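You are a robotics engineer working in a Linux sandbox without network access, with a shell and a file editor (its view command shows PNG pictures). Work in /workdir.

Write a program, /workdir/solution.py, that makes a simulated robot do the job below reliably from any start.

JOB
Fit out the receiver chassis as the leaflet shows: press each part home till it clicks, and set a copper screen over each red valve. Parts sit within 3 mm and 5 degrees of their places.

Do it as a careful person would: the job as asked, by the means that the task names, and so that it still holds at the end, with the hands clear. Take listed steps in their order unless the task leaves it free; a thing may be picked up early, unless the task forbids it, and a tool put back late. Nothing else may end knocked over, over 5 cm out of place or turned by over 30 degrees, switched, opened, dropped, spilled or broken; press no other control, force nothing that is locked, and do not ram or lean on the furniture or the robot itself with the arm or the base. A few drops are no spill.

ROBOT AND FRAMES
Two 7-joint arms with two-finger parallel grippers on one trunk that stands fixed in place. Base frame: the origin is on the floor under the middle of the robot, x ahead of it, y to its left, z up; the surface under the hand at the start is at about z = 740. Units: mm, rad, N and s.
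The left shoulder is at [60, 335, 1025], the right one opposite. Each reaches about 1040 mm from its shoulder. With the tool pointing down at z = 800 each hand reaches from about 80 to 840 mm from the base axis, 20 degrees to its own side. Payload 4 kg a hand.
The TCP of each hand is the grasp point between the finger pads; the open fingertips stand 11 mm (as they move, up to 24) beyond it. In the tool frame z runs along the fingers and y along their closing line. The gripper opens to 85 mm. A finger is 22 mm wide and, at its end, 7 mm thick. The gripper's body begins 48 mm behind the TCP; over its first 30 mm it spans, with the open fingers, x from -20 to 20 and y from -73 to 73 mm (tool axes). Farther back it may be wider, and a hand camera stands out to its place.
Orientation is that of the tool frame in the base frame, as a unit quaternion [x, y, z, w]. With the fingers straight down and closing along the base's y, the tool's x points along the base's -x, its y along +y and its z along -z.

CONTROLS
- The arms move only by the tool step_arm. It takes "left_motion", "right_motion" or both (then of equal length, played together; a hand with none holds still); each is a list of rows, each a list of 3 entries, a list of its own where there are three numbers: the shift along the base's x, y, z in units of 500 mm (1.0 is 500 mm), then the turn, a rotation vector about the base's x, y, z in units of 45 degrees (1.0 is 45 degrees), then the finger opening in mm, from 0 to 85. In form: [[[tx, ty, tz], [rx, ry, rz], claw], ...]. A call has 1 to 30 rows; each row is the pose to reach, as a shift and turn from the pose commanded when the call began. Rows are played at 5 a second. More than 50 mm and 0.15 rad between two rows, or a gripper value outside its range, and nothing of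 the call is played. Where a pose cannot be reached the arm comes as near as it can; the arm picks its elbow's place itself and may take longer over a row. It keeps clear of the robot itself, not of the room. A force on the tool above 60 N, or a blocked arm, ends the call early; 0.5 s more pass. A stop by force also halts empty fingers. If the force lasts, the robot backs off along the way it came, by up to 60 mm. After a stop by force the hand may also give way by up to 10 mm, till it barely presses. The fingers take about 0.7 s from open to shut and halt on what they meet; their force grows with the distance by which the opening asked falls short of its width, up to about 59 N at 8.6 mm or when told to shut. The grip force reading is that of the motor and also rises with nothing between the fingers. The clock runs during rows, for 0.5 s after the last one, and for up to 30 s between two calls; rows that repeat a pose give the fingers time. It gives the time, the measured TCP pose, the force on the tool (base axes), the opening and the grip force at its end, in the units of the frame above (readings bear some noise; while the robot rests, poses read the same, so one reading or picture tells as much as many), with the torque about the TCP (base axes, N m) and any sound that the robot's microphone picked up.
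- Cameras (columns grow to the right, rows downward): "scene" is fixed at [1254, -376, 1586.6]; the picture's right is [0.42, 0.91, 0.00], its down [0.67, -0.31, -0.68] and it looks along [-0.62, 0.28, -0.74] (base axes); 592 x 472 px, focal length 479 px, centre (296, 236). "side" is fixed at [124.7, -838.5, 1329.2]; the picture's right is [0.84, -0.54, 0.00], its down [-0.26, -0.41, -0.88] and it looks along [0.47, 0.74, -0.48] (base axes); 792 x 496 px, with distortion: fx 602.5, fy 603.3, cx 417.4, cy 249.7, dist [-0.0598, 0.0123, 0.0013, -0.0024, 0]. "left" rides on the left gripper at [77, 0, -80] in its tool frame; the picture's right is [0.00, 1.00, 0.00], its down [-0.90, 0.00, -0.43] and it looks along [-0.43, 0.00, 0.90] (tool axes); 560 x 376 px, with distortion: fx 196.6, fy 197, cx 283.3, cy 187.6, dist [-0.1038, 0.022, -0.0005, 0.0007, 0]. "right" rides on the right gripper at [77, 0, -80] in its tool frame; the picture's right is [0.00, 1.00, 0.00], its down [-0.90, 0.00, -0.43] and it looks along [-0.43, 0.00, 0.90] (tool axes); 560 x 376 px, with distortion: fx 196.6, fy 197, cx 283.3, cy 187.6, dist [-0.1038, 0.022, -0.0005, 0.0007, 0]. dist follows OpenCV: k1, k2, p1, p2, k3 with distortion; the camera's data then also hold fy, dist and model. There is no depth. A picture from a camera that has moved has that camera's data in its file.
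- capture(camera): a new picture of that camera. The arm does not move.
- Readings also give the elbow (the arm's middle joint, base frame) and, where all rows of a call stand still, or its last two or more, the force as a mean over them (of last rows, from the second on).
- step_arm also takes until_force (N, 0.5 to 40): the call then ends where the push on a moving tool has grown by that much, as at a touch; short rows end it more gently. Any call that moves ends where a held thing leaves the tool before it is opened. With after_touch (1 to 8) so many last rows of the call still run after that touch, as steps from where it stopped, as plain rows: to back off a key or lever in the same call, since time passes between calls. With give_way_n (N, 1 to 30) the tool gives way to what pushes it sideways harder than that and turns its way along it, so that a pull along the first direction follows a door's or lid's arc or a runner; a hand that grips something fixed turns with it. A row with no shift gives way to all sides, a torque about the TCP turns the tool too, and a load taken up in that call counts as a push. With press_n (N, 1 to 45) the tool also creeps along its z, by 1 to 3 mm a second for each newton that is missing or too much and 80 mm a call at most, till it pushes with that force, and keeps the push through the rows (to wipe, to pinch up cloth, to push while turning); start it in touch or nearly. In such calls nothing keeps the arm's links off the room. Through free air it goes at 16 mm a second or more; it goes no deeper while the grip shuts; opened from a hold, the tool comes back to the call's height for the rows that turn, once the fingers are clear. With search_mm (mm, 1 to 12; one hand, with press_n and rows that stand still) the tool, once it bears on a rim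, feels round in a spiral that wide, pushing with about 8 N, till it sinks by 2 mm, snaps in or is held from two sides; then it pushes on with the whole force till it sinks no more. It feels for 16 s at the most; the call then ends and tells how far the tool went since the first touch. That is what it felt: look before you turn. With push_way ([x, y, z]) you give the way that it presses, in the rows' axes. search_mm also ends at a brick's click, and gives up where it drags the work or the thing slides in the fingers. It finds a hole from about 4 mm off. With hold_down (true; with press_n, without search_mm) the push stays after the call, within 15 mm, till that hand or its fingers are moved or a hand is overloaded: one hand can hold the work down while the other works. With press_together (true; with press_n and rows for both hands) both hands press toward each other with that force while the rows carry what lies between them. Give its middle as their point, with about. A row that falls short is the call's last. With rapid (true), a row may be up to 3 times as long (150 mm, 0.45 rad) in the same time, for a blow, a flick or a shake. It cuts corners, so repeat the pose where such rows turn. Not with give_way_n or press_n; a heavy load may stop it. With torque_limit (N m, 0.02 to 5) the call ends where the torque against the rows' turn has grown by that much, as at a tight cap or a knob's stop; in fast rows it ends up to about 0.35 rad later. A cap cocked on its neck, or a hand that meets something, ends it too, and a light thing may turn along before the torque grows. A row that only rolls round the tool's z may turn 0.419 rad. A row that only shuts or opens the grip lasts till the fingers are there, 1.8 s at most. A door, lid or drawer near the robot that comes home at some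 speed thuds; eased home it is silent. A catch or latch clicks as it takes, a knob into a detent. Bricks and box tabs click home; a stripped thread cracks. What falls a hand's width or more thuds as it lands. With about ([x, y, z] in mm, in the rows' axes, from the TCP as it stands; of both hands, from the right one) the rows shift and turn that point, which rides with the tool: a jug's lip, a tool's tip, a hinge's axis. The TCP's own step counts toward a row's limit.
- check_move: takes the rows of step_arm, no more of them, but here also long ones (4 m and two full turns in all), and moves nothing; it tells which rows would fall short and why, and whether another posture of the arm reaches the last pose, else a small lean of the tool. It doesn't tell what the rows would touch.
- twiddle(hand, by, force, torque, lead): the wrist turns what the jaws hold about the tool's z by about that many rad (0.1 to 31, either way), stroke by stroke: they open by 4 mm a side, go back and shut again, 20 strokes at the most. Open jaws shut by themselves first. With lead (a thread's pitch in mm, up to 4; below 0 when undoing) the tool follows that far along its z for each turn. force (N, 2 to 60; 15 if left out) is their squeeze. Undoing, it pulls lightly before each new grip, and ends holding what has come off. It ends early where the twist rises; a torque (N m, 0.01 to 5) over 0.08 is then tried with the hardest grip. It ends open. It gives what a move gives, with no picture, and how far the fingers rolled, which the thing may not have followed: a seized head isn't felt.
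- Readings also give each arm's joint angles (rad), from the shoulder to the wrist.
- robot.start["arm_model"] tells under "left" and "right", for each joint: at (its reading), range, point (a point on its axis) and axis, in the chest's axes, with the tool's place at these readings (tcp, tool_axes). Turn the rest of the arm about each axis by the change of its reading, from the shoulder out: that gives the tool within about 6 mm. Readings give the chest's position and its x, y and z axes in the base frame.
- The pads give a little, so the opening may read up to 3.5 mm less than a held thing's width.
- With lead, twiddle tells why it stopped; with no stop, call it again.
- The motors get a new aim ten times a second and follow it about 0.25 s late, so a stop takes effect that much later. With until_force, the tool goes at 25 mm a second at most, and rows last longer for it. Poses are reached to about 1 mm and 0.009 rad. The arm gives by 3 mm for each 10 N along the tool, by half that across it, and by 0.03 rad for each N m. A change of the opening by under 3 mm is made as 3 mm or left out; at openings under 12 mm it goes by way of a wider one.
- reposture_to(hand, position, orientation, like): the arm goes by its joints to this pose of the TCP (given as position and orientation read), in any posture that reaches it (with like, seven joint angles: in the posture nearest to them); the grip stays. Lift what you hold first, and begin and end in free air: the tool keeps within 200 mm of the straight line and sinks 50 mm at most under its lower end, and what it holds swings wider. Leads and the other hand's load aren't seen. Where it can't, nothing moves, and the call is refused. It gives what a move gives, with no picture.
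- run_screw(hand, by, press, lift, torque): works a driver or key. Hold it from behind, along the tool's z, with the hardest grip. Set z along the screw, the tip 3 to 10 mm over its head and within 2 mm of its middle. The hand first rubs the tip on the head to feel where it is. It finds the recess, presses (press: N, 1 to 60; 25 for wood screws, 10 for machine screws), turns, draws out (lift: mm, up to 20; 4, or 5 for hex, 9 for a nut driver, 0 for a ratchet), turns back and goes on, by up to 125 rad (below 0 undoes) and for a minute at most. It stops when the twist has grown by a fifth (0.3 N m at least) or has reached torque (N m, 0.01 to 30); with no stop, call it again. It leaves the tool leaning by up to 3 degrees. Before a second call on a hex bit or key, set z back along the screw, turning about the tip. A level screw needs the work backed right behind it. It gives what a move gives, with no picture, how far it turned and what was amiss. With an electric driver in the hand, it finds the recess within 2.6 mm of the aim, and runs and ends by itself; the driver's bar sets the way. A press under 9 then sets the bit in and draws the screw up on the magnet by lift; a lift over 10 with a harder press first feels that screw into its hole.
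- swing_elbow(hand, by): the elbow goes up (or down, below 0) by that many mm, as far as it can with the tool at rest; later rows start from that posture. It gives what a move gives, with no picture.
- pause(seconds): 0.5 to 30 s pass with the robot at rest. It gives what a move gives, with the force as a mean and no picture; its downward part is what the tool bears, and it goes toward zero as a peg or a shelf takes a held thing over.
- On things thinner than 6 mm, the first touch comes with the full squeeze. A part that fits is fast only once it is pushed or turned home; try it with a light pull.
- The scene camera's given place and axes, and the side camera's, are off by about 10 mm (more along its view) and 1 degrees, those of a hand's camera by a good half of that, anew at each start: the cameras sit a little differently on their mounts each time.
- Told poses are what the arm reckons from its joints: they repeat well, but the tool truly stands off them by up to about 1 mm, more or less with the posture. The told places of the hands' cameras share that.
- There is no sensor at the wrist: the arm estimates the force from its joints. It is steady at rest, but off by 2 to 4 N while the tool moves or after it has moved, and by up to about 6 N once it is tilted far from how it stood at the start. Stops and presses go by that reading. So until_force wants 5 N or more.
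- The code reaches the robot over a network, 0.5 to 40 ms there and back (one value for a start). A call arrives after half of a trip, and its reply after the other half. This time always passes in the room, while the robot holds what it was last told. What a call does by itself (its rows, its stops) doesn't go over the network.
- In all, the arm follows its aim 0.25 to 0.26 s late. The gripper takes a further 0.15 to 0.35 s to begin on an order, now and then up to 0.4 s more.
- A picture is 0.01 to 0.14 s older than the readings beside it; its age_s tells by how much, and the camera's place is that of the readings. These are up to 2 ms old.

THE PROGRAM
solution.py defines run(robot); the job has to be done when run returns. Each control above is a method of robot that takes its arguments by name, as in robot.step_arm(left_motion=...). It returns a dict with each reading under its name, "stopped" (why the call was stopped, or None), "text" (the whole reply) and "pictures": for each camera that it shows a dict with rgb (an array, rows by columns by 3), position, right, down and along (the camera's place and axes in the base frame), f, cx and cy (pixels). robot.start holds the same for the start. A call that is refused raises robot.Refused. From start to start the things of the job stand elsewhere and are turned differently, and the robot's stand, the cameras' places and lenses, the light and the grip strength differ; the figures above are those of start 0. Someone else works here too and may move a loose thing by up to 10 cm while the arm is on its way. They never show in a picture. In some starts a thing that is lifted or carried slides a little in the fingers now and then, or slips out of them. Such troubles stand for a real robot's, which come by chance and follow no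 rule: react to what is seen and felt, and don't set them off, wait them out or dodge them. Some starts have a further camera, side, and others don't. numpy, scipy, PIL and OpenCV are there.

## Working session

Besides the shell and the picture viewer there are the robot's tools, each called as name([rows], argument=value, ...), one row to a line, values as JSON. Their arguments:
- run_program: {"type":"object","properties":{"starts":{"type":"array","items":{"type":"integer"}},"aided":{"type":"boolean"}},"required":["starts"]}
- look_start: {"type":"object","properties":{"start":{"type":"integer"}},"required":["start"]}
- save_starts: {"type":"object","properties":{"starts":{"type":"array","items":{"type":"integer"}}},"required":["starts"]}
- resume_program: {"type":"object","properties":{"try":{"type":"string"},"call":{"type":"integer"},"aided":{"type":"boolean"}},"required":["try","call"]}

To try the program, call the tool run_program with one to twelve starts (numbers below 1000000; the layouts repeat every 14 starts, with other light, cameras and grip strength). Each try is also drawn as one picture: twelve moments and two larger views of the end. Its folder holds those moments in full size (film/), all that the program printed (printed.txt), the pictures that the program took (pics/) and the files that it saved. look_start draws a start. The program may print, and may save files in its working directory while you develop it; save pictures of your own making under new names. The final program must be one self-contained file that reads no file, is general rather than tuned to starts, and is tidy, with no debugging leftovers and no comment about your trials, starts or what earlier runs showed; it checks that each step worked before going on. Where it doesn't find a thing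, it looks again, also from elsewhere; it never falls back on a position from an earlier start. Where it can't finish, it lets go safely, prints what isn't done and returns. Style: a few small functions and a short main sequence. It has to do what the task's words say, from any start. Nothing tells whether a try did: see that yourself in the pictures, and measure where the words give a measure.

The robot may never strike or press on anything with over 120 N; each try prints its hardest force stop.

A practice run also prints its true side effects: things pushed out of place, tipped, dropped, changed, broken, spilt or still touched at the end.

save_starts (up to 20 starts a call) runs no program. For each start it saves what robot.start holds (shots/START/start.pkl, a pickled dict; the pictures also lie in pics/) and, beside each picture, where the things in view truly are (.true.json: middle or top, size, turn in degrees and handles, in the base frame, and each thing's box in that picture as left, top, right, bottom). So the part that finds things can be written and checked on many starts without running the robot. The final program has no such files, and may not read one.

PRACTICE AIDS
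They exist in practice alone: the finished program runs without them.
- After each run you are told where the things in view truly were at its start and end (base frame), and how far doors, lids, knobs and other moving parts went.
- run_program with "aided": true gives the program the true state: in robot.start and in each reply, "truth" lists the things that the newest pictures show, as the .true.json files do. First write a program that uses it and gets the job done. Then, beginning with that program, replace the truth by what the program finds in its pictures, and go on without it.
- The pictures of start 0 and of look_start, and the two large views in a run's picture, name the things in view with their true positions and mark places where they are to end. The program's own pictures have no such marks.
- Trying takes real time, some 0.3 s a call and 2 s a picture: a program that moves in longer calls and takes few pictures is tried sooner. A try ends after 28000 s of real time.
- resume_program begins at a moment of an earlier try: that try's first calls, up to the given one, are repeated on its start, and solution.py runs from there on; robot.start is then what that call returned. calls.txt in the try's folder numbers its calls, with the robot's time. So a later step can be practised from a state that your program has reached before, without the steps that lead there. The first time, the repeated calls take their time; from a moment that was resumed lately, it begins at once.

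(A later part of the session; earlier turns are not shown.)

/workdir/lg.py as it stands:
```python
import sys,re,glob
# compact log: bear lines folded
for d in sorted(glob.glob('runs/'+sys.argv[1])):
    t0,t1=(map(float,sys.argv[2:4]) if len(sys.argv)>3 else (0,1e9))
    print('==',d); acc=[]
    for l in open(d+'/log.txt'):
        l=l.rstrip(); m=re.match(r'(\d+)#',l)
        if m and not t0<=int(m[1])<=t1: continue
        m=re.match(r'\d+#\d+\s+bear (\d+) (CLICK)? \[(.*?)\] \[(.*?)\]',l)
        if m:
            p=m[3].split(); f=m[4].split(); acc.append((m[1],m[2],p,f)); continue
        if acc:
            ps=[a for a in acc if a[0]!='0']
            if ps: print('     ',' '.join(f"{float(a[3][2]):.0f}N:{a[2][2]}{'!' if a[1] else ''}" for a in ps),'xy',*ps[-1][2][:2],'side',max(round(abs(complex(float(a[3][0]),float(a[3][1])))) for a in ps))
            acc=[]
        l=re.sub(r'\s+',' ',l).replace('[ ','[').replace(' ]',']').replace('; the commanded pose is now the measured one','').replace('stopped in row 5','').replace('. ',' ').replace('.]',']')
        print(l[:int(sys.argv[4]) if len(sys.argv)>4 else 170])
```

```bash
cd /workdir; cat src/i_plan.py src/g_parts.py
```

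```text
from h_scene import *
from collections import namedtuple
from functools import cache

# ------------------------------------------------------------------ planning
# A grasp is the tool's pose in the part's frame.

FINGER_GAP, BACK_OFF = 4.5, 45.
Move = namedtuple('Move', 'cost hand part start grasp width goal')


@cache
def side_grasps(kind):
    """Grasps across the part's widest stretch, their costs, and the width that the fingers meet."""
    zone, step = kind.grip_zone, 2.5 if kind.length < 40 else 5.
    angle, side, across, height = grid(np.radians(np.arange(0, 151, 15)), [-1, 1], np.arange(-7.5, 15, 2.5),
                                       np.arange(zone[0] - 5, zone[-1] + 5, step)).T
    tips = pose(np.c_[across, 0 * across, height], turn_y(np.pi - angle) @ turn_z((side > 0) * np.pi))
    x, _, z = np.moveaxis(apply(inv(tips), zone[:, None] * UP), -1, 0)
    covered = (np.abs(x) < 9) & (z < -2) & (z > -30)
    length = covered.sum(1)
    depth, off_centre = (np.where(covered, value, 0).sum(1) / np.maximum(length, 1) for value in (-z, np.abs(x)))
    cost = 2 * np.maximum(1 - length / min(22, len(zone)), 0) + np.maximum(9 - depth, 0) * 0.1 + np.maximum(off_centre - 4, 0) * 0.15
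    grasps, balls = tips @ pose(-fingertip(2 * kind.radius) * UP), gripper_balls(2 * kind.radius)
    body = balls[balls[:, 2] < -25]
    x, y, z = np.moveaxis(apply(grasps, body[:, :3]), -1, 0)
    gap = (np.max([-x - kind.radius, np.abs(y) - kind.radius, z - kind.length], 0) - body[:, 3]).min(1)
    keep = (length >= min(12, 0.45 * len(zone))) & ((angle > 0) | (side > 0)) & (gap > 0)
    return grasps[keep], cost[keep], 2 * kind.radius


@cache
def end_grasps(kind):
    """Grasps by the two ends, which only serve to lay a part elsewhere."""
    side, dip, across = grid([-1, 1], [3, 4.5, 6, 9], [-5, 0, 5]).T
    R = axes([1, 0, 0], np.outer(side, [0, 1, 0]))
    tools = pose(np.c_[dip - fingertip(min(kind.length, 80)), across, 0 * dip] + kind.middle, R)
    return tools, 3 + (9 - dip) * 0.15 + np.abs(across) * 0.1, kind.length


def rolls(kind, T):
    """The part's frame turned about its axis in the ways that make no difference to it."""
    if kind.square:
        return T @ pose(R=turn_z(np.arange(4) * np.pi / 2))
    angles = np.arange(0, 360, 15) if abs(T[2, 2]) > 0.6 else [0, -8, 8, -16, 16, -30, 30]
    return pose(T[:3, 3], axes(T[:3, 2], [1e-3, 0, -1]) @ turn_z(np.radians(angles)))


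def backed(tool):
    return tool @ pose(-BACK_OFF * UP)


def hover_height(kind, T, prisms):
    """How far to lift a part so that it is clear of its neighbours."""
    prisms = np.array(prisms)
    near = prisms[(distances(point(T, kind.middle), prisms) < kind.length / 2 + 30) & (prisms[:, 7] == 0)]
    return max(60., near[near[:, 6] < 1000, 6].max(initial=0) + 20 - kind.lowest(T))


def way_costs(hand, kind, T, grasps, width, prisms, least_gap=1.5):
    """For each grasp and each roll of a part in the pose T, how hard it is to have the hand there (inf: impossible)."""
    tools = rolls(kind, T) @ grasps[:, None]
    cost = np.full(tools.shape[:2], np.inf)
    fit = (tools[..., 2, 2] < -0.35) & (np.abs(tools[..., 2, 1]) < 0.55)
    if fit.any():
        cost[fit] = postures(hand, tools[fit], hover_height(kind, T, prisms))[1].min(1) + 3 * tools[fit, 2, 1] ** 2
    balls = gripper_balls(width + 2 * FINGER_GAP)
    balls += np.where(balls[:, 2:3] < -15, [0, 0, 0, 2], [0, 0, 0.7, 0])
    for shift in (0, BACK_OFF):
        fit = cost < np.inf
        if fit.any():
            gap = clearance(tools[fit] @ pose(-shift * UP), balls, prisms, 8.)
            cost[fit] += np.where(gap < least_gap, np.inf, np.maximum(7 - gap, 0) ** 2 * 0.06)
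    return cost


def takes(hands, scene, part, family, least_gap):
    """For each hand (and each end of a screen), the more promising grasps of a family with their costs and rolls."""
    kind, found = part.kind, []
    grasps, weakness, width = family(kind)
    for hand in hands if width + 2 * FINGER_GAP <= 85 else []:
        for T in [part.pose] + [part.pose @ end_over_end(kind)] * (kind is SCREEN):
            cost = way_costs(hand, kind, T, grasps, width, scene.obstacles(part, hand), least_gap)
            roll, cost = cost.argmin(1), cost.min(1) + weakness + RANDOM.random(len(cost)) * scene.setbacks
            order = np.argsort(cost)[:np.isfinite(cost).sum()]
            slants = grasps[order, 2, :3].round(3) @ [1, 10, 100]
            if len(order):
                k = np.concatenate([order[slants == slant][:6] for slant in set(slants)])
                found.append((cost[k], hand, rolls(kind, T)[roll[k]], grasps[k], width))
    return found


def cheapest(options, scene, part, goal):
    """The best move that begins with one of the takes and ends with the part at the goal; None if there is none."""
    moves = []
    for cost, hand, starts, grasps, width in options:
        cost = cost + way_costs(hand, part.kind, goal, grasps, width, scene.obstacles(part, hand)).min(1)
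        cost += np.arccos(-grasps[:, 2, 2]) ** 2 * (goal[2, 2] > 0.9) + 0.3 * (hand != scene.busy_hand)
        k = cost.argmin()
        moves.append(Move(cost[k], hand, part, starts[k], grasps[k], width, goal))
    return min((move for move in moves if move.cost < np.inf), key=lambda move: move.cost, default=None)


def edge_cost(scene, spots):
    """A part that is dropped near the table's edge may roll off it."""
    return np.maximum(160 - scene.inland(spots), 0) / 30


def resting_poses(hands, scene, part, toward):
    """Poses on free, flat spots from which the part is likely to be taken with ease, the best first."""
    kind, prisms, poses = part.kind, np.array(scene.obstacles(part)), []
    spots = apply(scene.chassis, grid(np.arange(-170, 260, 15), np.arange(-600, 601, 15), [0]))
    spots[:, 2] = scene.support(spots)
    room = distances(spots + 3 * UP, prisms[1:]) + 1e3 * (prisms[1:, 6] < spots[:, 2:] + 1)
    room = np.min([room.min(1), scene.inland(spots) - 35, np.abs(scene.tray_edge(spots))], 0)
    for hand in hands:
        reaches = [norm(spots[:, :2] - shoulder(each)[:2]) for each in (hand, min(hands, key=lambda h: norm(shoulder(h) - part.middle)))]
        cost = (np.abs(reaches[0] - 560) / 150 + np.maximum(reaches[1] - 640, 0) / 40 + norm(shoulder(hand) - toward) / 200
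                + np.maximum(kind.length / 2 + 30 - room, 0) / 6 + norm(spots - part.middle) / 400 + edge_cost(scene, spots))
        cost[(room < kind.length / 2 + 3) | (norm(spots - part.middle) < 40)] = np.inf
        for _ in range(3):
            spot, value = spots[cost.argmin()], cost.min()
            cost[norm(spots - spot) < 80] = np.inf
            back = heading(shoulder(hand) - spot)
            turns = [turn_z(back + yaw) @ turn_y(np.pi / 2) for yaw in (0, 0.7, -0.7)] if kind not in UPRIGHT_ONLY or part.pose[2, 2] < -0.3 else []
            for k, R in enumerate([turn_z(back)] * (kind not in (LAMP, FUSE)) + turns):
                T = pose(spot, R) @ pose(-kind.middle)
                poses.append((value + 0.2 * k, raised(T, spot[2] - kind.lowest(T))))
    return [T for value, T in sorted(poses, key=lambda entry: entry[0]) if value < np.inf]


def detour(hands, scene, part, goal, options):
    """A move to a resting pose from which the part can go on to the goal, if there is a goal."""
    best = None
    for T in resting_poses(hands, scene, part, part.middle if goal is None else goal[:3, 3]) if options else []:
        move = cheapest(options, scene, part, T)
        if move and goal is not None:
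            here, part.pose = part.pose, T
            onward = cheapest(takes(hands, scene, part, side_grasps, 1.5), scene, part, goal)
            part.pose, move = here, move._replace(cost=max(move.cost, onward.cost if onward else 50) + 1.5 + edge_cost(scene, T[:3, 3]) / 2)
        if move and (best is None or move.cost < best.cost - 0.3):
            best = move
        if best and best.cost < min(option[0].min() for option in options) + 3.5:
            break
    return best


def next_move(hands, scene, parts, goal):
    """The next move to get one of the parts to the goal (None: out of the way): that itself, a detour, or clearing a neighbour."""
    for least_gap in (1.5, -1.5, -5):
        options = {part: takes(hands, scene, part, side_grasps, least_gap) for part in parts}
        moves = [cheapest(options[part], scene, part, goal) for part in parts if goal is not None]
        if all(move is None or move.cost > 4.5 for move in moves):
            for part in parts if scene.detours < 3 else []:
                moves.append(detour(hands, scene, part, goal, options[part] + takes(hands, scene, part, end_grasps, least_gap)))
        if not any(moves):
            for other in sorted(scene.loose(), key=lambda other: norm(other.middle - parts[0].middle))[1:3]:
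                if norm(other.middle - parts[0].middle) < 90 and scene.detours < 5:
                    moves.append(detour(hands, scene, other, None, takes(hands, scene, other, side_grasps, least_gap)))
        if any(moves):
            return min(filter(None, moves), key=lambda move: move.cost)
    return None
from f_colours import *

# --------------------------------------------------------------------- parts
# A part's frame: origin in the middle of its lower end, z along it toward its top.

RANDOM = np.random.default_rng(0)


class Kind:
    """Shape and colours of a kind of part; a row of the profile is height, radius and the colour up to there."""

    def __init__(self, name, profile, square=False):
        self.name, self.square = name, square
        rows, colours = [(0., 0.)], []
        for height, radius, colour in profile:
            count = int(np.hypot(height - rows[-1][0], radius - rows[-1][1]) / 5) + 1
            rows += list(np.linspace(rows[-1], (height, radius), count + 1)[1:])
            colours += [COLOUR_INDEX[colour]] * count
        self.heights, self.radii = np.array(rows).T
        self.length, self.radius = self.heights.max(), self.radii.max()
        self.middle = UP * self.length / 2
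        circle = level(np.arange(24) * np.pi / 12)
        stretch = np.where(square & (self.radii[:, None] > 7), np.abs(circle).max(-1), 1)
        corners = (self.radii[:, None] / stretch)[..., None] * circle + self.heights[:, None, None] * UP
        a, b = corners, np.roll(corners, -1, 1)
        self.hull = corners[np.isin(self.heights, [row[0] for row in profile] + [self.heights[len(rows) // 2]]), ::3].reshape(-1, 3)
        self.centres = (a[:-1] + a[1:] + b[:-1] + b[1:]).reshape(-1, 3) / 4
        self.areas = np.cross(b[:-1] - a[1:], b[1:] - a[:-1]).reshape(-1, 3) / 2
        self.colours = np.repeat(colours, 24)
        faces = np.arange(len(self.colours)).reshape(-1, 24)
        self.edge_faces = np.r_[np.c_[faces[:-1].ravel(), faces[1:].ravel()], np.c_[faces.ravel(), np.roll(faces, 1, 1).ravel()]]
        self.edge_ends = np.stack([np.r_[a[1:-1], a[:-1]].reshape(-1, 3), np.r_[b[1:-1], a[1:]].reshape(-1, 3)], 1)
        wide = self.heights[self.radii > 0.93 * self.radius]
        self.grip_zone = np.arange(wide.min(), wide.max() + 1)
        chance = norm(self.areas) * (self.colours != ANY) * np.where(square & (self.areas[:, 2] > 0), 3, 1)
        self.sample = np.searchsorted(np.cumsum(chance), (np.arange(160) + RANDOM.random(160)) / 160 * chance.sum())
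        self.main = np.bincount(self.colours[self.sample]).argmax()

    def lowest(self, T):
        """Height of the lowest point of parts in the poses T."""
        spread = np.abs(T[..., 2, :2]).sum(-1) if self.square else norm(T[..., 2, :2])
        return T[..., 2, 3] + (T[..., 2, 2, None] * self.heights - spread[..., None] * self.radii).min(-1)

    def balls(self, T):
        """Rows of x, y, z and radius that together stand for the part in the pose T."""
        core = min(self.radius, self.length / 2)
        rows = np.r_[np.c_[self.hull, np.zeros(len(self.hull))], grid([0], [0], np.linspace(core, self.length - core, 4), [core])]
        return np.c_[apply(T, rows[:, :3]), rows[:, 3]]

    def telling(self, normals):
        """Which faces show the part's own colours; the can's metal does so only where it faces up."""
        return (normals[..., 2] > 0.6) | (not self.square)

    def holds(self, points, margin=0.):
        """Which points, given in the part's frame, lie inside it."""
        radial = np.abs(points[..., :2]).max(-1) if self.square else norm(points[..., :2])
        steps = np.maximum.accumulate(self.heights)
        return radial < np.interp(np.clip(points[..., 2], margin, None), steps, self.radii, 0, 0) - margin


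def valve(name, length, colour):
    return Kind(name, [(0, 13, 'black'), (23, 13, 'black'), (31, 15.5, colour), (length - 17, 15.5, colour),
                       (length - 6, 11.7, colour), (length - 1.2, 5.2, colour), (length, 0, colour)])


def coil(name, colour):
    return Kind(name, [(0, 13, 'black'), (16.5, 13, 'black'), (16.5, 15, colour), (68, 15, colour), (68, 0, 'any')])


def knob(name, radius, colour):
    return Kind(name, [(0, radius, colour), (16, radius, colour), (20, 0.83 * radius, colour), (22, 0.465 * radius, colour),
                       (22, 0, 'brass')])


RED, GOLD, CLEAR = valve('red valve', 84, 'red'), valve('gold valve', 78, 'gold'), valve('clear valve', 92, 'glass')
VALVES = RED, GOLD, CLEAR
BLUE, GREEN = coil('blue coil', 'blue'), coil('green coil', 'green')
LARGE_KNOB, SMALL_KNOB = knob('large knob', 21, 'brown'), knob('small knob', 14, 'black')
CAPACITOR = Kind('capacitor', [(0, 15, 'yellow'), (61.5, 15, 'yellow'), (61.5, 11.5, 'yellow'), (61.5, 0, 'any')])
CAN = Kind('square can', [(0, 16, 'metal'), (66, 16, 'metal'), (66, 5.5, 'metal'), (66.5, 3, 'black'), (66.5, 0, 'brass')], square=True)
SCREEN = Kind('copper screen', [(0, 21, 'copper'), (74, 21, 'copper'), (74, 0, 'copper')])
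LAMP = Kind('lamp', [(0, 5.2, 'brass'), (14, 5.2, 'brass'), (14, 8, 'orange'), (26, 8, 'orange'), (29.8, 6.9, 'orange'),
                     (32.6, 4, 'orange'), (33.6, 0, 'orange')])
FUSE = Kind('fuse', [(0, 2.7, 'any'), (4, 2.7, 'any'), (16, 2.7, 'white'), (16, 9, 'white'), (31.6, 9, 'white'), (31.6, 0, 'white')])
KINDS = [RED, GREEN, BLUE, CAPACITOR, GOLD, SCREEN, CAN, CLEAR, LARGE_KNOB, SMALL_KNOB, LAMP, FUSE]


def agreement(kind, poses, views):
    """For each pose, the picture area that has the part's colours there, and all the area that can be seen."""
    k = kind.sample
    centres = apply(poses, kind.centres[k])
    normals = unit(kind.areas[k]) @ np.swapaxes(poses[..., :3, :3], -1, -2)
    matching = seen = 1e-9
    for view in views:
        rays = view.eye - centres
        at = np.clip(view.project(centres).round().astype(int), 0, view.size - 1)
        inside = ((at > 0) & (at < view.size - 1)).all(-1) & (view.clear[at[..., 1], at[..., 0]] > 0)
        area = np.maximum((normals * rays).sum(-1), 0) / norm(rays) ** 3 * inside * kind.telling(normals)
        matching = matching + (area * view.chances[kind.colours[k], at[..., 1], at[..., 0]]).sum(-1) / 255
        seen = seen + area.sum(-1)
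    return matching, seen


def evolve(score, poses, shift, swivel, rounds=7):
    """Improves poses by random steps that shrink; score may also mend the poses that it is given."""
    for k in range(rounds + 1):
        scores = score(poses)
        best = poses[np.argsort(-scores)[:10 if k < rounds / 2 else 4]]
        poses = best[np.arange(200) % len(best)]
        steps = RANDOM.normal(size=(2, 200, 3)) * 0.68 ** k * (np.arange(200) >= len(best))[:, None]
        poses = pose(poses[:, :3, 3] + steps[0] * shift, turn(steps[1] * swivel) @ poses[:, :3, :3])
    return best[0]


def search(kind, views, spot, floor, tilt, spread):
    """Best pose of a part near a spot, tilted by about so much, with its lowest point between the two heights floor."""
    count, reach = (600, kind.length / 6) if np.sin(tilt) > 0.5 else (150, kind.radius / 2)
    poses = pose(spot + RANDOM.normal(size=(count, 3)) * reach,
                 turn_z(RANDOM.uniform(-np.pi, np.pi, count)) @ turn_y(tilt + spread * RANDOM.standard_t(3, count)))

    def score(poses):
        lowest = kind.lowest(poses @ pose(-kind.middle))
        poses[:, 2, 3] += np.clip(lowest, *floor) - lowest
        matching, seen = agreement(kind, poses @ pose(-kind.middle), views)
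        return matching - 0.25 * seen
    return evolve(score, poses, 4., np.array([0.06, 0.06, 0.2])) @ pose(-kind.middle)


def outline(kind, T, view):
    """The part's edges in a view: points, their pixels, the normals there, and the colours inside and outside."""
    eye = point(inv(T), view.eye)
    front = (((eye - kind.centres) * kind.areas).sum(-1) > 0)[kind.edge_faces]
    faces = np.where(front[:, :1], kind.edge_faces, kind.edge_faces[:, ::-1])
    colours = np.where(kind.telling(unit(kind.areas) @ T[:3, :3].T), kind.colours, ANY)[faces]
    rim = front[:, 0] != front[:, 1]
    ends, points = kind.edge_ends, kind.edge_ends.mean(1)
    keep = np.nonzero((rim | front[:, 0] & (colours[:, 0] != colours[:, 1])) & view.shows(apply(T, points)))[0]
    rays = points[keep, None] + unit(eye - points[keep])[:, None] * np.array([3, 6, 12, 24])[:, None]
    keep = keep[~kind.holds(rays, 0.3).any(1)]
    outward = np.where(rim[:, None], unit(kind.areas[faces]).sum(1), np.diff(kind.centres[faces], axis=1)[:, 0])[keep]
    pixels, normals = view.across(apply(T, points[keep]), unit(ends[keep, 1] - ends[keep, 0]) @ T[:3, :3].T,
                                  unit(outward) @ T[:3, :3].T)
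    return points[keep], pixels, normals, colours[keep, 0], np.where(rim, ANY, colours[:, 1])[keep]


def part_edges(kind, T, view, reach):
    """Edges found within reach millimetres of where the pose puts them, and how many were looked for."""
    points, pixels, normals, inner, outer = outline(kind, T, view)
    span = max(1.5, reach * view.focal[0] / norm(view.eye - point(T, kind.middle)))
    steps = np.arange(-span - 3, span + 3.1, 0.5)
    at = pixels[:, None] + steps[:, None] * normals[:, None]
    rgb = cv2.remap(view.rgb, np.float32(at), None, cv2.INTER_LINEAR) if len(at) else np.zeros(at.shape[:2] + (3,))
    at = np.clip(at.round().astype(int), 0, view.size - 1)
    chance = sum(sign * (colour != ANY)[:, None] * view.chances[colour[:, None], at[..., 1], at[..., 0]]
                 for sign, colour in ((1, inner), (-1, outer))) / 255
    drop = np.clip(chance[:, :-12] + chance[:, 2:-10] - chance[:, 10:-2] - chance[:, 12:], 0, 1.4) / 1.4
    light = rgb / (rgb.mean((1, 2), keepdims=True) + 15)
    offset, strength = peaks(norm(light[:, 7:-5] - light[:, 5:-7]) * (0.15 + drop), steps[6:-6])
    found = (strength > 0.02) & (view.clear[at[..., 1], at[..., 0]][:, 3:-3].min(1) > 0)
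    return (points[found], (pixels + offset[:, None] * normals)[found], normals[found]), np.minimum(strength[found] / 0.15, 1)


def refine(kind, T, views, prior, reaches=(4, 2.5, 1.5)):
    """Fits the part's outline to the edges in the views; prior(T) gives further misses to keep small."""
    for reach in reaches:
        sightings = [(view, *part_edges(kind, T, view, reach)) for view in views]

        def moved(x):
            return T @ pose(kind.middle) @ nudge(x) @ pose(-kind.middle)

        def misses(x):
            return np.concatenate([[]] + [edge_misses(view, moved(x), edges) * weights for view, edges, weights in sightings])
        T = moved(solve(misses, lambda x: np.r_[prior(moved(x)), x * 0.3]))
    return T


def quality(kind, T, views):
    """0 to 1: how well the colours and the edges in the views bear out the pose."""
    matching, seen = agreement(kind, T, views)
    found = sought = 0
    for view in views:
        edges, weights = part_edges(kind, T, view, 1.5)
        scale = norm(view.eye - point(T, kind.middle)) / view.focal[0]
        found += (weights * (np.abs(edge_misses(view, T, edges)) < max(1., 0.8 / scale))).sum()
        sought += np.where(np.minimum(*outline(kind, T, view)[3:]) == ANY, 0.3, 1).sum()
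    return np.sqrt(matching / seen * min(found / max(sought, 25), 1))


def print_offset(T, views):
    """How much more print a capacitor shows on its upper half than on its lower one; its bold line is near the top."""
    heights, angles = np.arange(12., 51.), np.arange(48) * np.pi / 24
    normals = level(angles) @ T[:3, :3].T
    points = apply(T, heights[:, None] * UP)[:, None] + CAPACITOR.radius * normals
    offset = 0.
    for view in views:
        rays = view.eye - points
        shown = view.shows(points).all(0) & ((unit(rays) * normals).sum(-1).min(0) > 0.35)
        light = view.lookup(view.rgb[..., 0], view.project(points[:, shown])) + 5.
        ink = np.clip(0.85 - light / np.percentile(light, 70, 0), 0, 0.3) if shown.any() else light
        offset += (ink[-12:].sum() - ink[:12].sum()) * 100 / norm(rays).mean()
    return offset


def screw_offset(T, views):
    """How much more a lying can's upper end shows the dark ring round its screw than its lower end does."""
    circle, offset = level(np.arange(12) * np.pi / 6), 0.
    for view in views:
        for height, side in ((CAN.length, 1), (0, -1)):
            ring, face = (apply(T, radius * circle + height * UP) for radius in (4, 10))
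            facing = side * unit(view.eye - ring[0]) @ T[:3, 2]
            if facing > 0.25 and view.shows(face).all():
                ring, face = (view.lookup(view.rgb[..., 0], view.project(points)) + 5. for points in (ring, face))
                offset += side * facing * (0.8 - np.percentile(ring, 30) / np.median(face))
    return offset
```

```bash
cd /workdir; cat src/x_dev.py; cat dr.py; cat rv.py; cat t37.py; cat solution.py
```

```text
import time,pickle,numpy as np
np.set_printoptions(suppress=True,precision=1,linewidth=200)
ST={'t':0,'n':0,'truth':None,'on':False}
NAMES={'smoothing capacitor':'capacitor','square filter can':'square can'}
def only(k): ST['place']=k; return ST.get('only') is None or k in ST['only']
def spoil(arm,part,tool):
    from a_geometry import pose,turn,level,point
    if ST.get('spoil') and 'valve' in part.kind.name and part.kind.name not in ST['spoil']:
        ST['spoil'].append(part.kind.name); foot=pose(tool[:3,3])
        arm.move(foot@pose(R=turn(0.14*level(np.array(np.random.uniform(0,6.28)))))@np.linalg.inv(foot)@arm.aim,step=2); note('  SPOILED',arm.force)
def drop(arm,part,route):
    from k_act import forward,follow,pose,unit,Mishap
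    key=(part.kind.name,ST.get('place'))
    if key in ST.setdefault('dropped',[]) or np.random.rand()>ST.get('drop',0): return
    ST['dropped'].append(key); route=np.array(route); t=np.r_[0,np.cumsum(np.abs(np.diff(route,axis=0)).max(1))]
    at=lambda u:np.array([np.interp(u,t,route[:,i]) for i in range(7)]); u=np.random.uniform(.02,.95)*t[-1]
    if not follow(arm,[route[0]]+[r for r,x in zip(route[1:],t[1:]) if x<u-.02]+[at(u)],None): raise Mishap('real slip')
    d=forward(arm.hand,at(u+.12))[:3,3]-arm.pose[:3,3]; d[2]=max(d[2],0); claw=arm.claw
    note('  TEST DROP',u/t[-1],arm.pose[:3,3],d); arm.move(pose(d)@arm.aim,claw=arm.width+8,step=max(np.linalg.norm(d)/3.5,1),rest=1); arm.move(claw=claw,rest=1)
    raise Mishap('test drop')
def note(*a):
    if not ST['on']: return
    with open('log.txt','a') as f: print(f"{ST['t']:.0f}#{ST['n']}",*[f'{x:.2f}' if isinstance(x,(float,np.floating)) else x for x in a],file=f)
def keep(tag,kind,T,views,**k):
    if not ST['on']: return
    with open('fits.pkl','ab') as f: pickle.dump(dict(tag=tag,t=ST['t'],kind=kind and kind.name,T=T,views=[(v.number,v.pose,v.tool,v.opening,v.hand,getattr(v,'wood',None)) for v in views],joints=[v.joints for v in views],**k),f)
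def truth_of(kind,T,local=False):
    ts=[t for t in ST['truth'] or [] if NAMES.get(t['name'],t['name'])==kind.name]
    if not ts: return ''
    m=T[:3,:3]@kind.middle+T[:3,3]; t=min(ts,key=lambda t:np.linalg.norm(t['centre']-m)); d=np.array(t['centre'])-m
    return f"| true {d@T[:3,:3] if local else d} tilt {t['tilt']}"
class Rec:
    def __init__(s,robot): s.r=robot; s.start=robot.start; s.Refused=robot.Refused; ST['on']=True; s.k=0; s.last=robot.start
    def __getattr__(s,n):
        def f(**k):
            ST['n']+=1
            try: r=getattr(s.r,n)(**k)
            except s.Refused as e: note('REFUSED',n,str(e)[:200],s.joints(k),np.array(k.get('like',[0])).round(2).tolist()); raise
            if n=='capture':
                p=r['pictures'][k['camera']]; p['number']=s.k; p['joints']=s.last[k['camera']+'_joint angles']; p['hand']=k['camera']; p['t']=ST['t']; p['width']=s.last[k['camera']+'_grip_width']; s.k+=1; ST['truth']=r.get('truth')
                with open('pics.pkl','ab') as f: pickle.dump((p,r.get('truth')),f)
            else:
                before=s.joints(k); ST['t']=r['time_s']; s.last=r
                if r['stopped'] and not ('search_mm' in k or 'until_force' in k and 'left the tool' not in r['stopped'] and 'limit' not in r['stopped'] and 'blocked' not in r['stopped']): note('STOP',n,r['stopped'][:110],before,s.joints(k),np.array(k.get('like',[0])).round(2).tolist())
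            if r.get('heard') and r['heard']!='snap': note('HEARD',r['heard'])
            if 'short' in r['text'] : note('SHORT',[l for l in r['text'].split('\n') if 'short' in l][0][:200])
            return r
        return f
    def joints(s,k): return s.last[k.get('hand','left' if 'left_motion' in k else 'right')+'_joint angles']
# each drop: where the hand was, where the part came to rest (chassis frame)
from rv import *
import re
for d in sorted(glob.glob('runs/'+sys.argv[1])):
    f=pickle.load(open(d+'/fits.pkl','rb')); C=f['T']; L=open(d+'/log.txt').read().split('\n'); print(d)
    vec=lambda s:np.array([float(a) for a in s.split()])
    for i,l in enumerate(L):
        m=re.match(r'\d+#\d+ ([a-z ]+) (left|right) (fit|detour)',l)
        if m: k=m[1]
        m=re.match(r'(\d+)#\d+\s+TEST DROP (\S+) \[(.*?)\] \[(.*?)\]',l)
        if m:
            out=[]
            for n in L[i+1:i+14]:
                if 'HEARD' in n: out.append(n.split()[-1])
                q=re.search(r'near: '+k+r' \[(.*?)\] \[(.*?)\] (\S+)(.*)',n)
                if q: out+=[point(inv(C),vec(q[1])).round().astype(int),'az',vec(q[2])[2],q[3],re.sub(r'\s+',' ',q[4])]
                if 'looked' in n: out.append(n[n.index('missing')+8:].replace('[]','')); break
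            print(' ',m[1],k,m[2],point(inv(C),vec(m[3])).round().astype(int),vec(m[4]).round().astype(int),'->',*out)
import sys; sys.path.insert(0,'/workdir/src')
from k_act import *
import pickle,glob
from view import sheet
np.set_printoptions(suppress=True,precision=1,linewidth=200)
BY={k.name:k for k in KINDS}
def stream(p):
    out=[]
    with open(p,'rb') as f:
        while True:
            try: out.append(pickle.load(f))
            except Exception: return out
class Run:
    def __init__(s,name):
        s.dir=glob.glob(f'/workdir/runs/{name}')[0]; s.F=stream(s.dir+'/fits.pkl'); s.P=stream(s.dir+'/pics.pkl')
    def view(s,rec,cl=True):
        n,T,tool,op,hand,wood=rec; v=View(s.P[n][0]); v.pose,v.tool,v.opening,v.hand=T,tool,op,hand; v.truth=s.P[n][1]; mask_gripper(v)
        return classify(v,wood) if cl else v
    def scene(s):
        f=s.F[0]; S=Scene(f['T']); S.trays,S.leaflet,S.table=f['scene']; S.parts=[Part(BY[n],T) for n,T in f['parts']]; return S
def draw(v,kind,T,size=200,others=(),mm=None):
    c=point(T,kind.middle); u=v.project(c); w=min(int((mm or kind.length*1.3+30)*197/norm(v.eye-c)),375)|1; s=size/w
    im=cv2.resize(cv2.getRectSubPix(np.float32(v.rgb*(1+0.5*(v.clear[...,None]==0)*np.float32([1,0,1]))),(w,w),tuple(map(float,u))),(size,size),interpolation=cv2.INTER_CUBIC)
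    im=(np.clip(im/255,0,1)**.8*255).astype(np.uint8)
    for P,col in [(o,(255,80,80)) for o in others]+[(T,(0,255,255))]:
        for p in outline(kind,P,v)[1]:
            q=((p-u)*s+(size-1)/2).round().astype(int)
            if 0<=q.min() and q.max()<size: im[q[1],q[0]]=col
    return im
if __name__=='__main__':
    R=Run(sys.argv[1]); tags=sys.argv[2].split(','); t0,t1=(map(float,sys.argv[3:5]) if len(sys.argv)>3 else (0,1e9)); ims=[];lab=[]
    for f in R.F:
        if f['tag'] in tags and t0<=f['t']<=t1:
            for r in f['views']:
                ims.append(draw(R.view(r,False),BY[f['kind']],f['T'],others=[f['nominal']] if 'nominal' in f else [f['seat']] if 'seat' in f else [])); lab.append(f"{f['t']:.0f} {f['tag']}")
    sheet(ims,'tmp/a.png',min(8,len(ims)),labels=lab)
from rv import *
import h_scene
def approx(R,n,hand,opening=41):
    v=View(R.P[n][0]); f=R.F[0]; r=[r for r in f['views'] if r[4]==hand][0]
    v.pose=v.told@nudge(f['trims'][hand][:6]); v.tool=v.pose@inv(inv(r[2])@r[1]); v.opening,v.hand=opening,hand; v.number=n; v.truth=R.P[n][1]
    return classify(mask_gripper(v),r[5])
if __name__=='__main__':
    R=Run('019_start138'); S=R.scene(); f=[f for f in R.F if f['tag']=='again' and 350<f['t']<354][0]; V=[R.view(r) for r in f['views']]
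    S.parts=[p for p in S.parts if p.kind is not FUSE]; spot=np.array([849,494.8,749]); out=[]
    for i in range(80):
        T=search(FUSE,V,spot,(740,740),False); p=S.identify(FUSE,T,V); out.append((round(quality(FUSE,T,V),2),round(p.fit,2),T[:3,2].round(1)))
    print(sorted(out,key=lambda a:a[1])[:8])
    R=Run('019_start127'); S=R.scene(); V=[approx(R,n,'right') for n in (45,46,47)]
    S.parts=[p for p in S.parts if not(p.kind is CAN and p.middle[1]<0)]
    o=h_scene.search
    def s(kind,views,spot,floor,standing):
        T=o(kind,views,spot,floor,standing); p=S.identify(kind,T,V); print('seed',spot,standing,len(views),'->',point(T,kind.middle),T[:3,2]*10,round(quality(kind,T,views),2),p.middle,round(p.fit,2),np.divide(*agreement(kind,p.pose,V)).round(2)); return T
    h_scene.search=s
    print(S.find(CAN,V)); ims=[]; c0=np.array([566.5,-169,764])
    for v in V:
        u=v.project(c0).astype(int); c=lambda a:cv2.resize(a[max(u[1]-70,0):u[1]+70,max(u[0]-70,0):u[0]+70],(280,280),interpolation=cv2.INTER_NEAREST)
        ims+=[c(np.uint8(v.rgb)),c(np.dstack([v.chances[COLOUR_INDEX['metal']]]*3)),c(np.dstack([S.unknown(v).clear*255]*3))]
        q=v.project(c0+16*UP).astype(int); print(v.rgb[q[1],q[0]],(features(v.rgb[q[1],q[0]])-v.wood).round(2).tolist())
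    sheet(ims,'tmp/a.png',3,labels=['']*9)
import os
os.environ['OMP_NUM_THREADS']=os.environ['OPENBLAS_NUM_THREADS']='1'
import sys; sys.path.insert(0,'/workdir/src')
import k_act, x_dev, traceback, cv2
cv2.setNumThreads(1)
def run(robot):
    k=int(os.getcwd().split('start')[1])
    x_dev.ST['drop']=0.8
    try: k_act.run(x_dev.Rec(robot))
    except Exception: x_dev.note(traceback.format_exc()); print('crashed')
```

```bash
cd /workdir; export OMP_NUM_THREADS=1 OPENBLAS_NUM_THREADS=1; python dr.py '022*' | cut -c1-210
```

```text
runs/022_start129
  163 large knob 0.75 [-76  55  56] [10 14  8] -> [-71  59  20] az 9.2 0.82  | true [ 0.4 1.9 -0.4] tilt 29 
  370 fuse 0.61 [ -72 -523   34] [-2 -8  0] -> [ -70 -533   11] az 1.2 0.00   
  655 lamp 0.75 [ -74 -190   83] [-4 23  0] -> [ -11 -241  -28] az 0.0 0.81   
  920 capacitor 0.26 [ -24 -366   71] [ 3 12  3] -> [ -93 -358  -21] az 0.0 0.84  | true [0.7 1.3 0. ] tilt 90 
  1037 square can 0.64 [ -5 -86  68] [ 2 32  1] -> ['square can']
  1538 blue coil 0.63 [-62 308  70] [ -1 -31  10] -> [-50 352 -21] az 0.0 0.92  | true [-0.1 1.7 0. ] tilt 90 ['square can']
  1646 green coil 0.09 [ 64 471  26] [ -4 -12  12] -> [ 68 460  26] az 0.9 0.00  | true [ 12.5 41.5 -54.7] tilt 90 ['square can']
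  1854 red valve 0.13 [-65 306  37] [ 12 -25   6] -> [-80 314 -20] az 0.0 0.93  | true [-1.3 1.5 0.5] tilt 90 ['square can']
  1962 copper screen 0.37 [155 254  66] [-25 -23   0] -> thud ['copper screen', 'square can']
  2476 gold valve 0.48 [  53 -218   66] [ 0 14  6] -> [  52 -208   46] az 8.0 0.00  | true [132.5 -90.6 -74.5] tilt 90 ['copper screen', 'square can']
  2742 clear valve 0.91 [-37 512  35] [-4  6  1] -> [-32 519  17] az -0.1 0.00  | true [ 56.7 -128.7 -37. ] tilt 90 ['copper screen']
runs/022_start131
  151 large knob 0.76 [-93 113  56] [ 25 -33   9] -> [-84 102  11] az 10.0 0.76  | true [-0.2 0.3 -0. ] tilt 0 
  236 small knob 0.12 [-61 361  53] [  4 -58  19] -> [-57 342 -25] az 10.0 0.93  | true [-0.4 -0.3 0. ] tilt 0 
  321 small knob 0.68 [ -63 -196   67] [ 2 41  0] -> [-182 -492  -30] az 0.0 0.55  | true [103.8 291.6 -1. ] tilt 166 
  388 fuse 0.92 [ -45 -434   32] [ -1 -47   0] -> [ -34 -494   10] az -0.0 0.00   
  513 lamp 0.49 [  39 -213   36] [-13  12   7] -> [  38 -213   26] az 3.8 0.00   
  650 capacitor 0.26 [ 151 -145   50] [-12  14   6] -> [ 157 -146   32] az 3.5 0.00  | true [ 46. -47.9 -61.1] tilt 90 
  755 capacitor 0.17 [ 127 -195   53] [-19 -50   1] -> [ 183 -158  -29] az -0.0 0.86  | true [0.1 0. 0. ] tilt 90 
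  943 square can 0.15 [-11 269 127] [  7 -52   0] -> ['square can']
  1288 blue coil 0.45 [-79  76  78] [-1 15  0] -> thud ['blue coil']
  1599 green coil 0.17 [148 287  46] [-17  21   1] -> thud thud [135 301  25] az -0.8 0.00  | true [ 70.3 -78.9 -53.6] tilt 90 ['blue coil', 'square can']
  1895 red valve 0.90 [ -9 114  83] [ -2 -16   4] -> [38 62 15] az -0.0 0.84  | true [-1.2 -0.2 -0.4] tilt 90 ['green coil', 'blue coil']
  2008 red valve 0.25 [ 17 156 122] [-3 18  0] -> [ 14 178 101] az 0.8 0.00  | true [-14.3 -87.6 -58.8] tilt 0 ['green coil', 'blue coil']
  2582 copper screen 0.04 [-123 -215   79] [33 25 29] -> [-111 -202   -2] az 9.6 0.72  | true [-0.9 -0.1 0.5] tilt 16 ['red valve', 'green coil', 'blue coil']
  2685 gold valve 0.78 [ -15 -169   78] [4 6 2] -> [ -21 -225  -20] az 0.0 0.78  | true [-0.4 0.5 0.5] tilt 90 ['red valve', 'green coil', 'blue coil']
  2789 clear valve 0.15 [ -83 -145   90] [22  7 19] -> [ -63 -126   16] az 0.0 0.59  | true [-0.7 0.5 -0.5] tilt 90 ['red valve', 'green coil', 'blue coil']
  3000 clear valve 0.37 [ -16 -260   48] [9 8 4] -> [  -7 -246  -20] az 0.0 0.80  | true [0.7 0. 0.5] tilt 90 ['red valve', 'green coil', 'blue coil']
  4139 copper screen 0.36 [-51 194  78] [ 11 -22  10] -> [-77 503  -7] az 10.0 0.77  | true [ 0.2 -0.2 0. ] tilt 0 ['green coil', 'blue coil']
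runs/022_start132
  152 large knob 0.72 [ 38 225  34] [-38 -57  24] -> [ 30 213 -25] az 10.0 0.86  | true [-0.6 -0.2 0. ] tilt 0 
  218 small knob 0.16 [-125  -32   42] [32  2 10] -> thud thud [ -31 -249  -19] az 8.6 0.49  | true [ -16.6 -254.8 -13.6] tilt 0 
  347 capacitor 0.31 [ -50 -329   80] [  1 -15  14] -> [  15 -276  -21] az -0.0 0.83  | true [ 0. -0.7 0. ] tilt 90 
  546 gold valve 0.81 [  50 -481   31] [ -8 -56   1] -> [  40 -536   17] az 0.3 0.00  | true [ 30.1 307.6 -36.6] tilt 90 
  699 fuse 0.24 [  44 -367   35] [-14  23  25] -> [  42 -375  -27] az 0.0 0.83   
  883 lamp 0.52 [ -72 -213   47] [-2 15  9] -> [ -77 -211   35] az 6.4 0.00   
  1073 capacitor 0.38 [  -8 -245   63] [11 21  1] -> [  19 -230  -21] az 0.0 0.85  | true [-0.6 -0.1 -0. ] tilt 90 
  1842 blue coil 0.52 [-68 269  86] [  0 -17   5] -> [-64 322 -21] az 0.0 0.85  | true [ 0.3 -0.9 0.1] tilt 90 ['square can']
  1942 green coil 0.14 [-55 395  36] [3 7 0] -> [-71 420 -21] az 0.0 0.84  | true [0.9 0.2 0.1] tilt 90 ['square can']
  2104 red valve 0.93 [-11  -7 145] [  2 -25   0] -> [-36  28  16] az 0.0 0.73  | true [ 0.2 -1.2 0.5] tilt 90 ['square can']
  2410 copper screen 0.32 [-111  -93  109] [33 11 12] -> [-156  -90  -23] az -0.0 0.93  | true [ 0.1 -0.8 -0. ] tilt 90 
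  2670 gold valve 0.10 [  17 -482   23] [-2 17 12] -> [  38 -470   20] az 0.5 0.00  | true [ 4.4 -33.9 -48.1] tilt 90 
  2769 clear valve 0.07 [-180 -247   16] [23  4  9] -> crash ['clear valve']
runs/022_start133
  147 large knob 0.55 [-63 277  85] [  2 -45   5] -> [-48 252 -25] az -10.0 0.81  | true [ 1.3 -0.4 4. ] tilt 160 
  358 small knob 0.48 [-73 195  49] [  8 -43   6] -> [-81 205 -28] az -4.4 0.76  | true [ 0.9 -0.3 -2.5] tilt 143 
  523 small knob 0.23 [-35 220  36] [4 5 0] -> [ 13 545 -30] az -0.0 0.65  | true [ -38.3 -353.5 -0. ] tilt 90 
  577 green coil 0.66 [ 83 514  50] [3 0 0] -> [ 88 512  27] az 9.1 0.00  | true [-25.3 10.4 -56.3] tilt 90 
  604 red valve 0.40 [  3 567  41] [13 -5  3] -> [ 27 567  26] az 2.3 0.00  | true [-62.2 -56.8 -54.5] tilt 90 ['green coil']
  805 fuse 0.77 [ -60 -384   30] [1 1 0] -> 
  975 lamp 0.56 [ -42 -302   73] [ 1 -6  0] -> ['lamp']
  1287 capacitor 0.28 [ -86 -230   35] [18  8  7] -> [ -73 -215   29] az 1.3 0.00  | true [-128.5 -25.2 -58.2] tilt 90 
  1433 capacitor 0.10 [ -61 -228   31] [  3 -13   5] -> [ -69 -231  -21] az 0.0 0.71  | true [-0.2 0.4 -0. ] tilt 90 
  1519 square can 0.49 [  -3 -125   86] [ 0 62  0] -> [  -2 -106   44] az 10.0 0.72  | true [-2.6 1.5 -1.7] tilt 0 
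  1660 square can 0.69 [ -3  30 147] [  0 -47   0] -> ['square can']
  2124 green coil 0.81 [ -1 242  51] [  1 -33  13] -> [  0 196  48] az 8.9 0.00  | true [ 9.9 316.5 -77.2] tilt 90 ['square can']
  2478 red valve 0.65 [-14 212  69] [  7 -45  14] -> [-29 169  16] az -0.0 0.83  | true [ 0.5 0.8 -0.5] tilt 90 ['square can']
  2830 gold valve 0.19 [ 124 -202   40] [-8 -4  0] -> [ 114 -204   24] az -1.2 0.00  | true [ 40.8 24.1 -52.7] tilt 90 ['square can']
  3001 clear valve 0.17 [-38 296  40] [ 10 -28   9] -> [-48 285 -20] az 0.0 0.74  | true [-0.2 -0.6 0.5] tilt 90 
  3097 clear valve 0.91 [  53 -161  131] [ 5 -2  0] -> ['clear valve']
  3252 square can 0.14 [-51 -58 123] [  5 -23   6] -> [-30 -53  16] az -0.0 0.59  | true [-0.4 -1.9 4.9] tilt 99 
```

```bash
cd /workdir; python lg.py 022_start129 1000 1330 | cut -c1-170 | grep -v bear | head -60
```

```text
== runs/022_start129
1013#542 chassis [0.2 -0.4 0] 0.62 1264 1345
1013#542 seat 1 tilt [-0.8 2.3] q 0.49 | true [0.5 0.9 0.2] tilt 0
1013#542 square can right fit [675.5 -327.8 781.3] axis [-0 -0 10] angle 15.00 [1.4 0 42.9] 0.07
1022#548 close [-1.1 0.9 0] 0.01 q 0.77 0.78 | true [2.6 1.9 0.7] tilt 0
1028#551 width 32.1 [0.5 -0 0.2] [0.6 -0.9 1.7]
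1029#552 skim 5 5.66 35.00
1037#558 TEST DROP 0.64 [686.7 -87.8 852.1] [1.7 32 1]
1040#560 MISHAP test drop
1049#570 looked 3 missing ['square can']
1085#585 everywhere; missing ['square can']
1129#603 everywhere; missing ['square can']
1156#611 everywhere; missing ['square can']
1190#623 everywhere; missing ['square can']
1190#623 square can left fit [670.4 322 781.5] axis [0 -0 10] angle 15.00 [-1.1 0 47.9] 0.38
1216#630 close [0.1 0.3 -0.2] 0.00 q 0.69 0.62 | true [-0.6 1.7 0.7] tilt 0
1222#633 width 32.1 [0.5 0.6 -0.5] [-1.1 0.6 2.2]
1223#634 skim 5 42.67 35.00
1236#642 down [-0.1 0.1 1.3] [1.3 -0.2 2.7] [-1.8 0.7 2.2] 32.1
      8N:1.2 10N:1.2 12N:1.1 18N:1.1 23N:0.9 29N:0.7 33N:-0.3! xy -0.6 0.4 side 4
1248#654 chassis [0.2 -0.4 0] 0.59 287 303
1248#654 seat 1 tilt [-0.2 -0.2] q 0.85 | true [0.2 1.7 0.8] tilt 0
1266#668 everywhere; missing ['square can']
1311#686 everywhere; missing ['square can']
```

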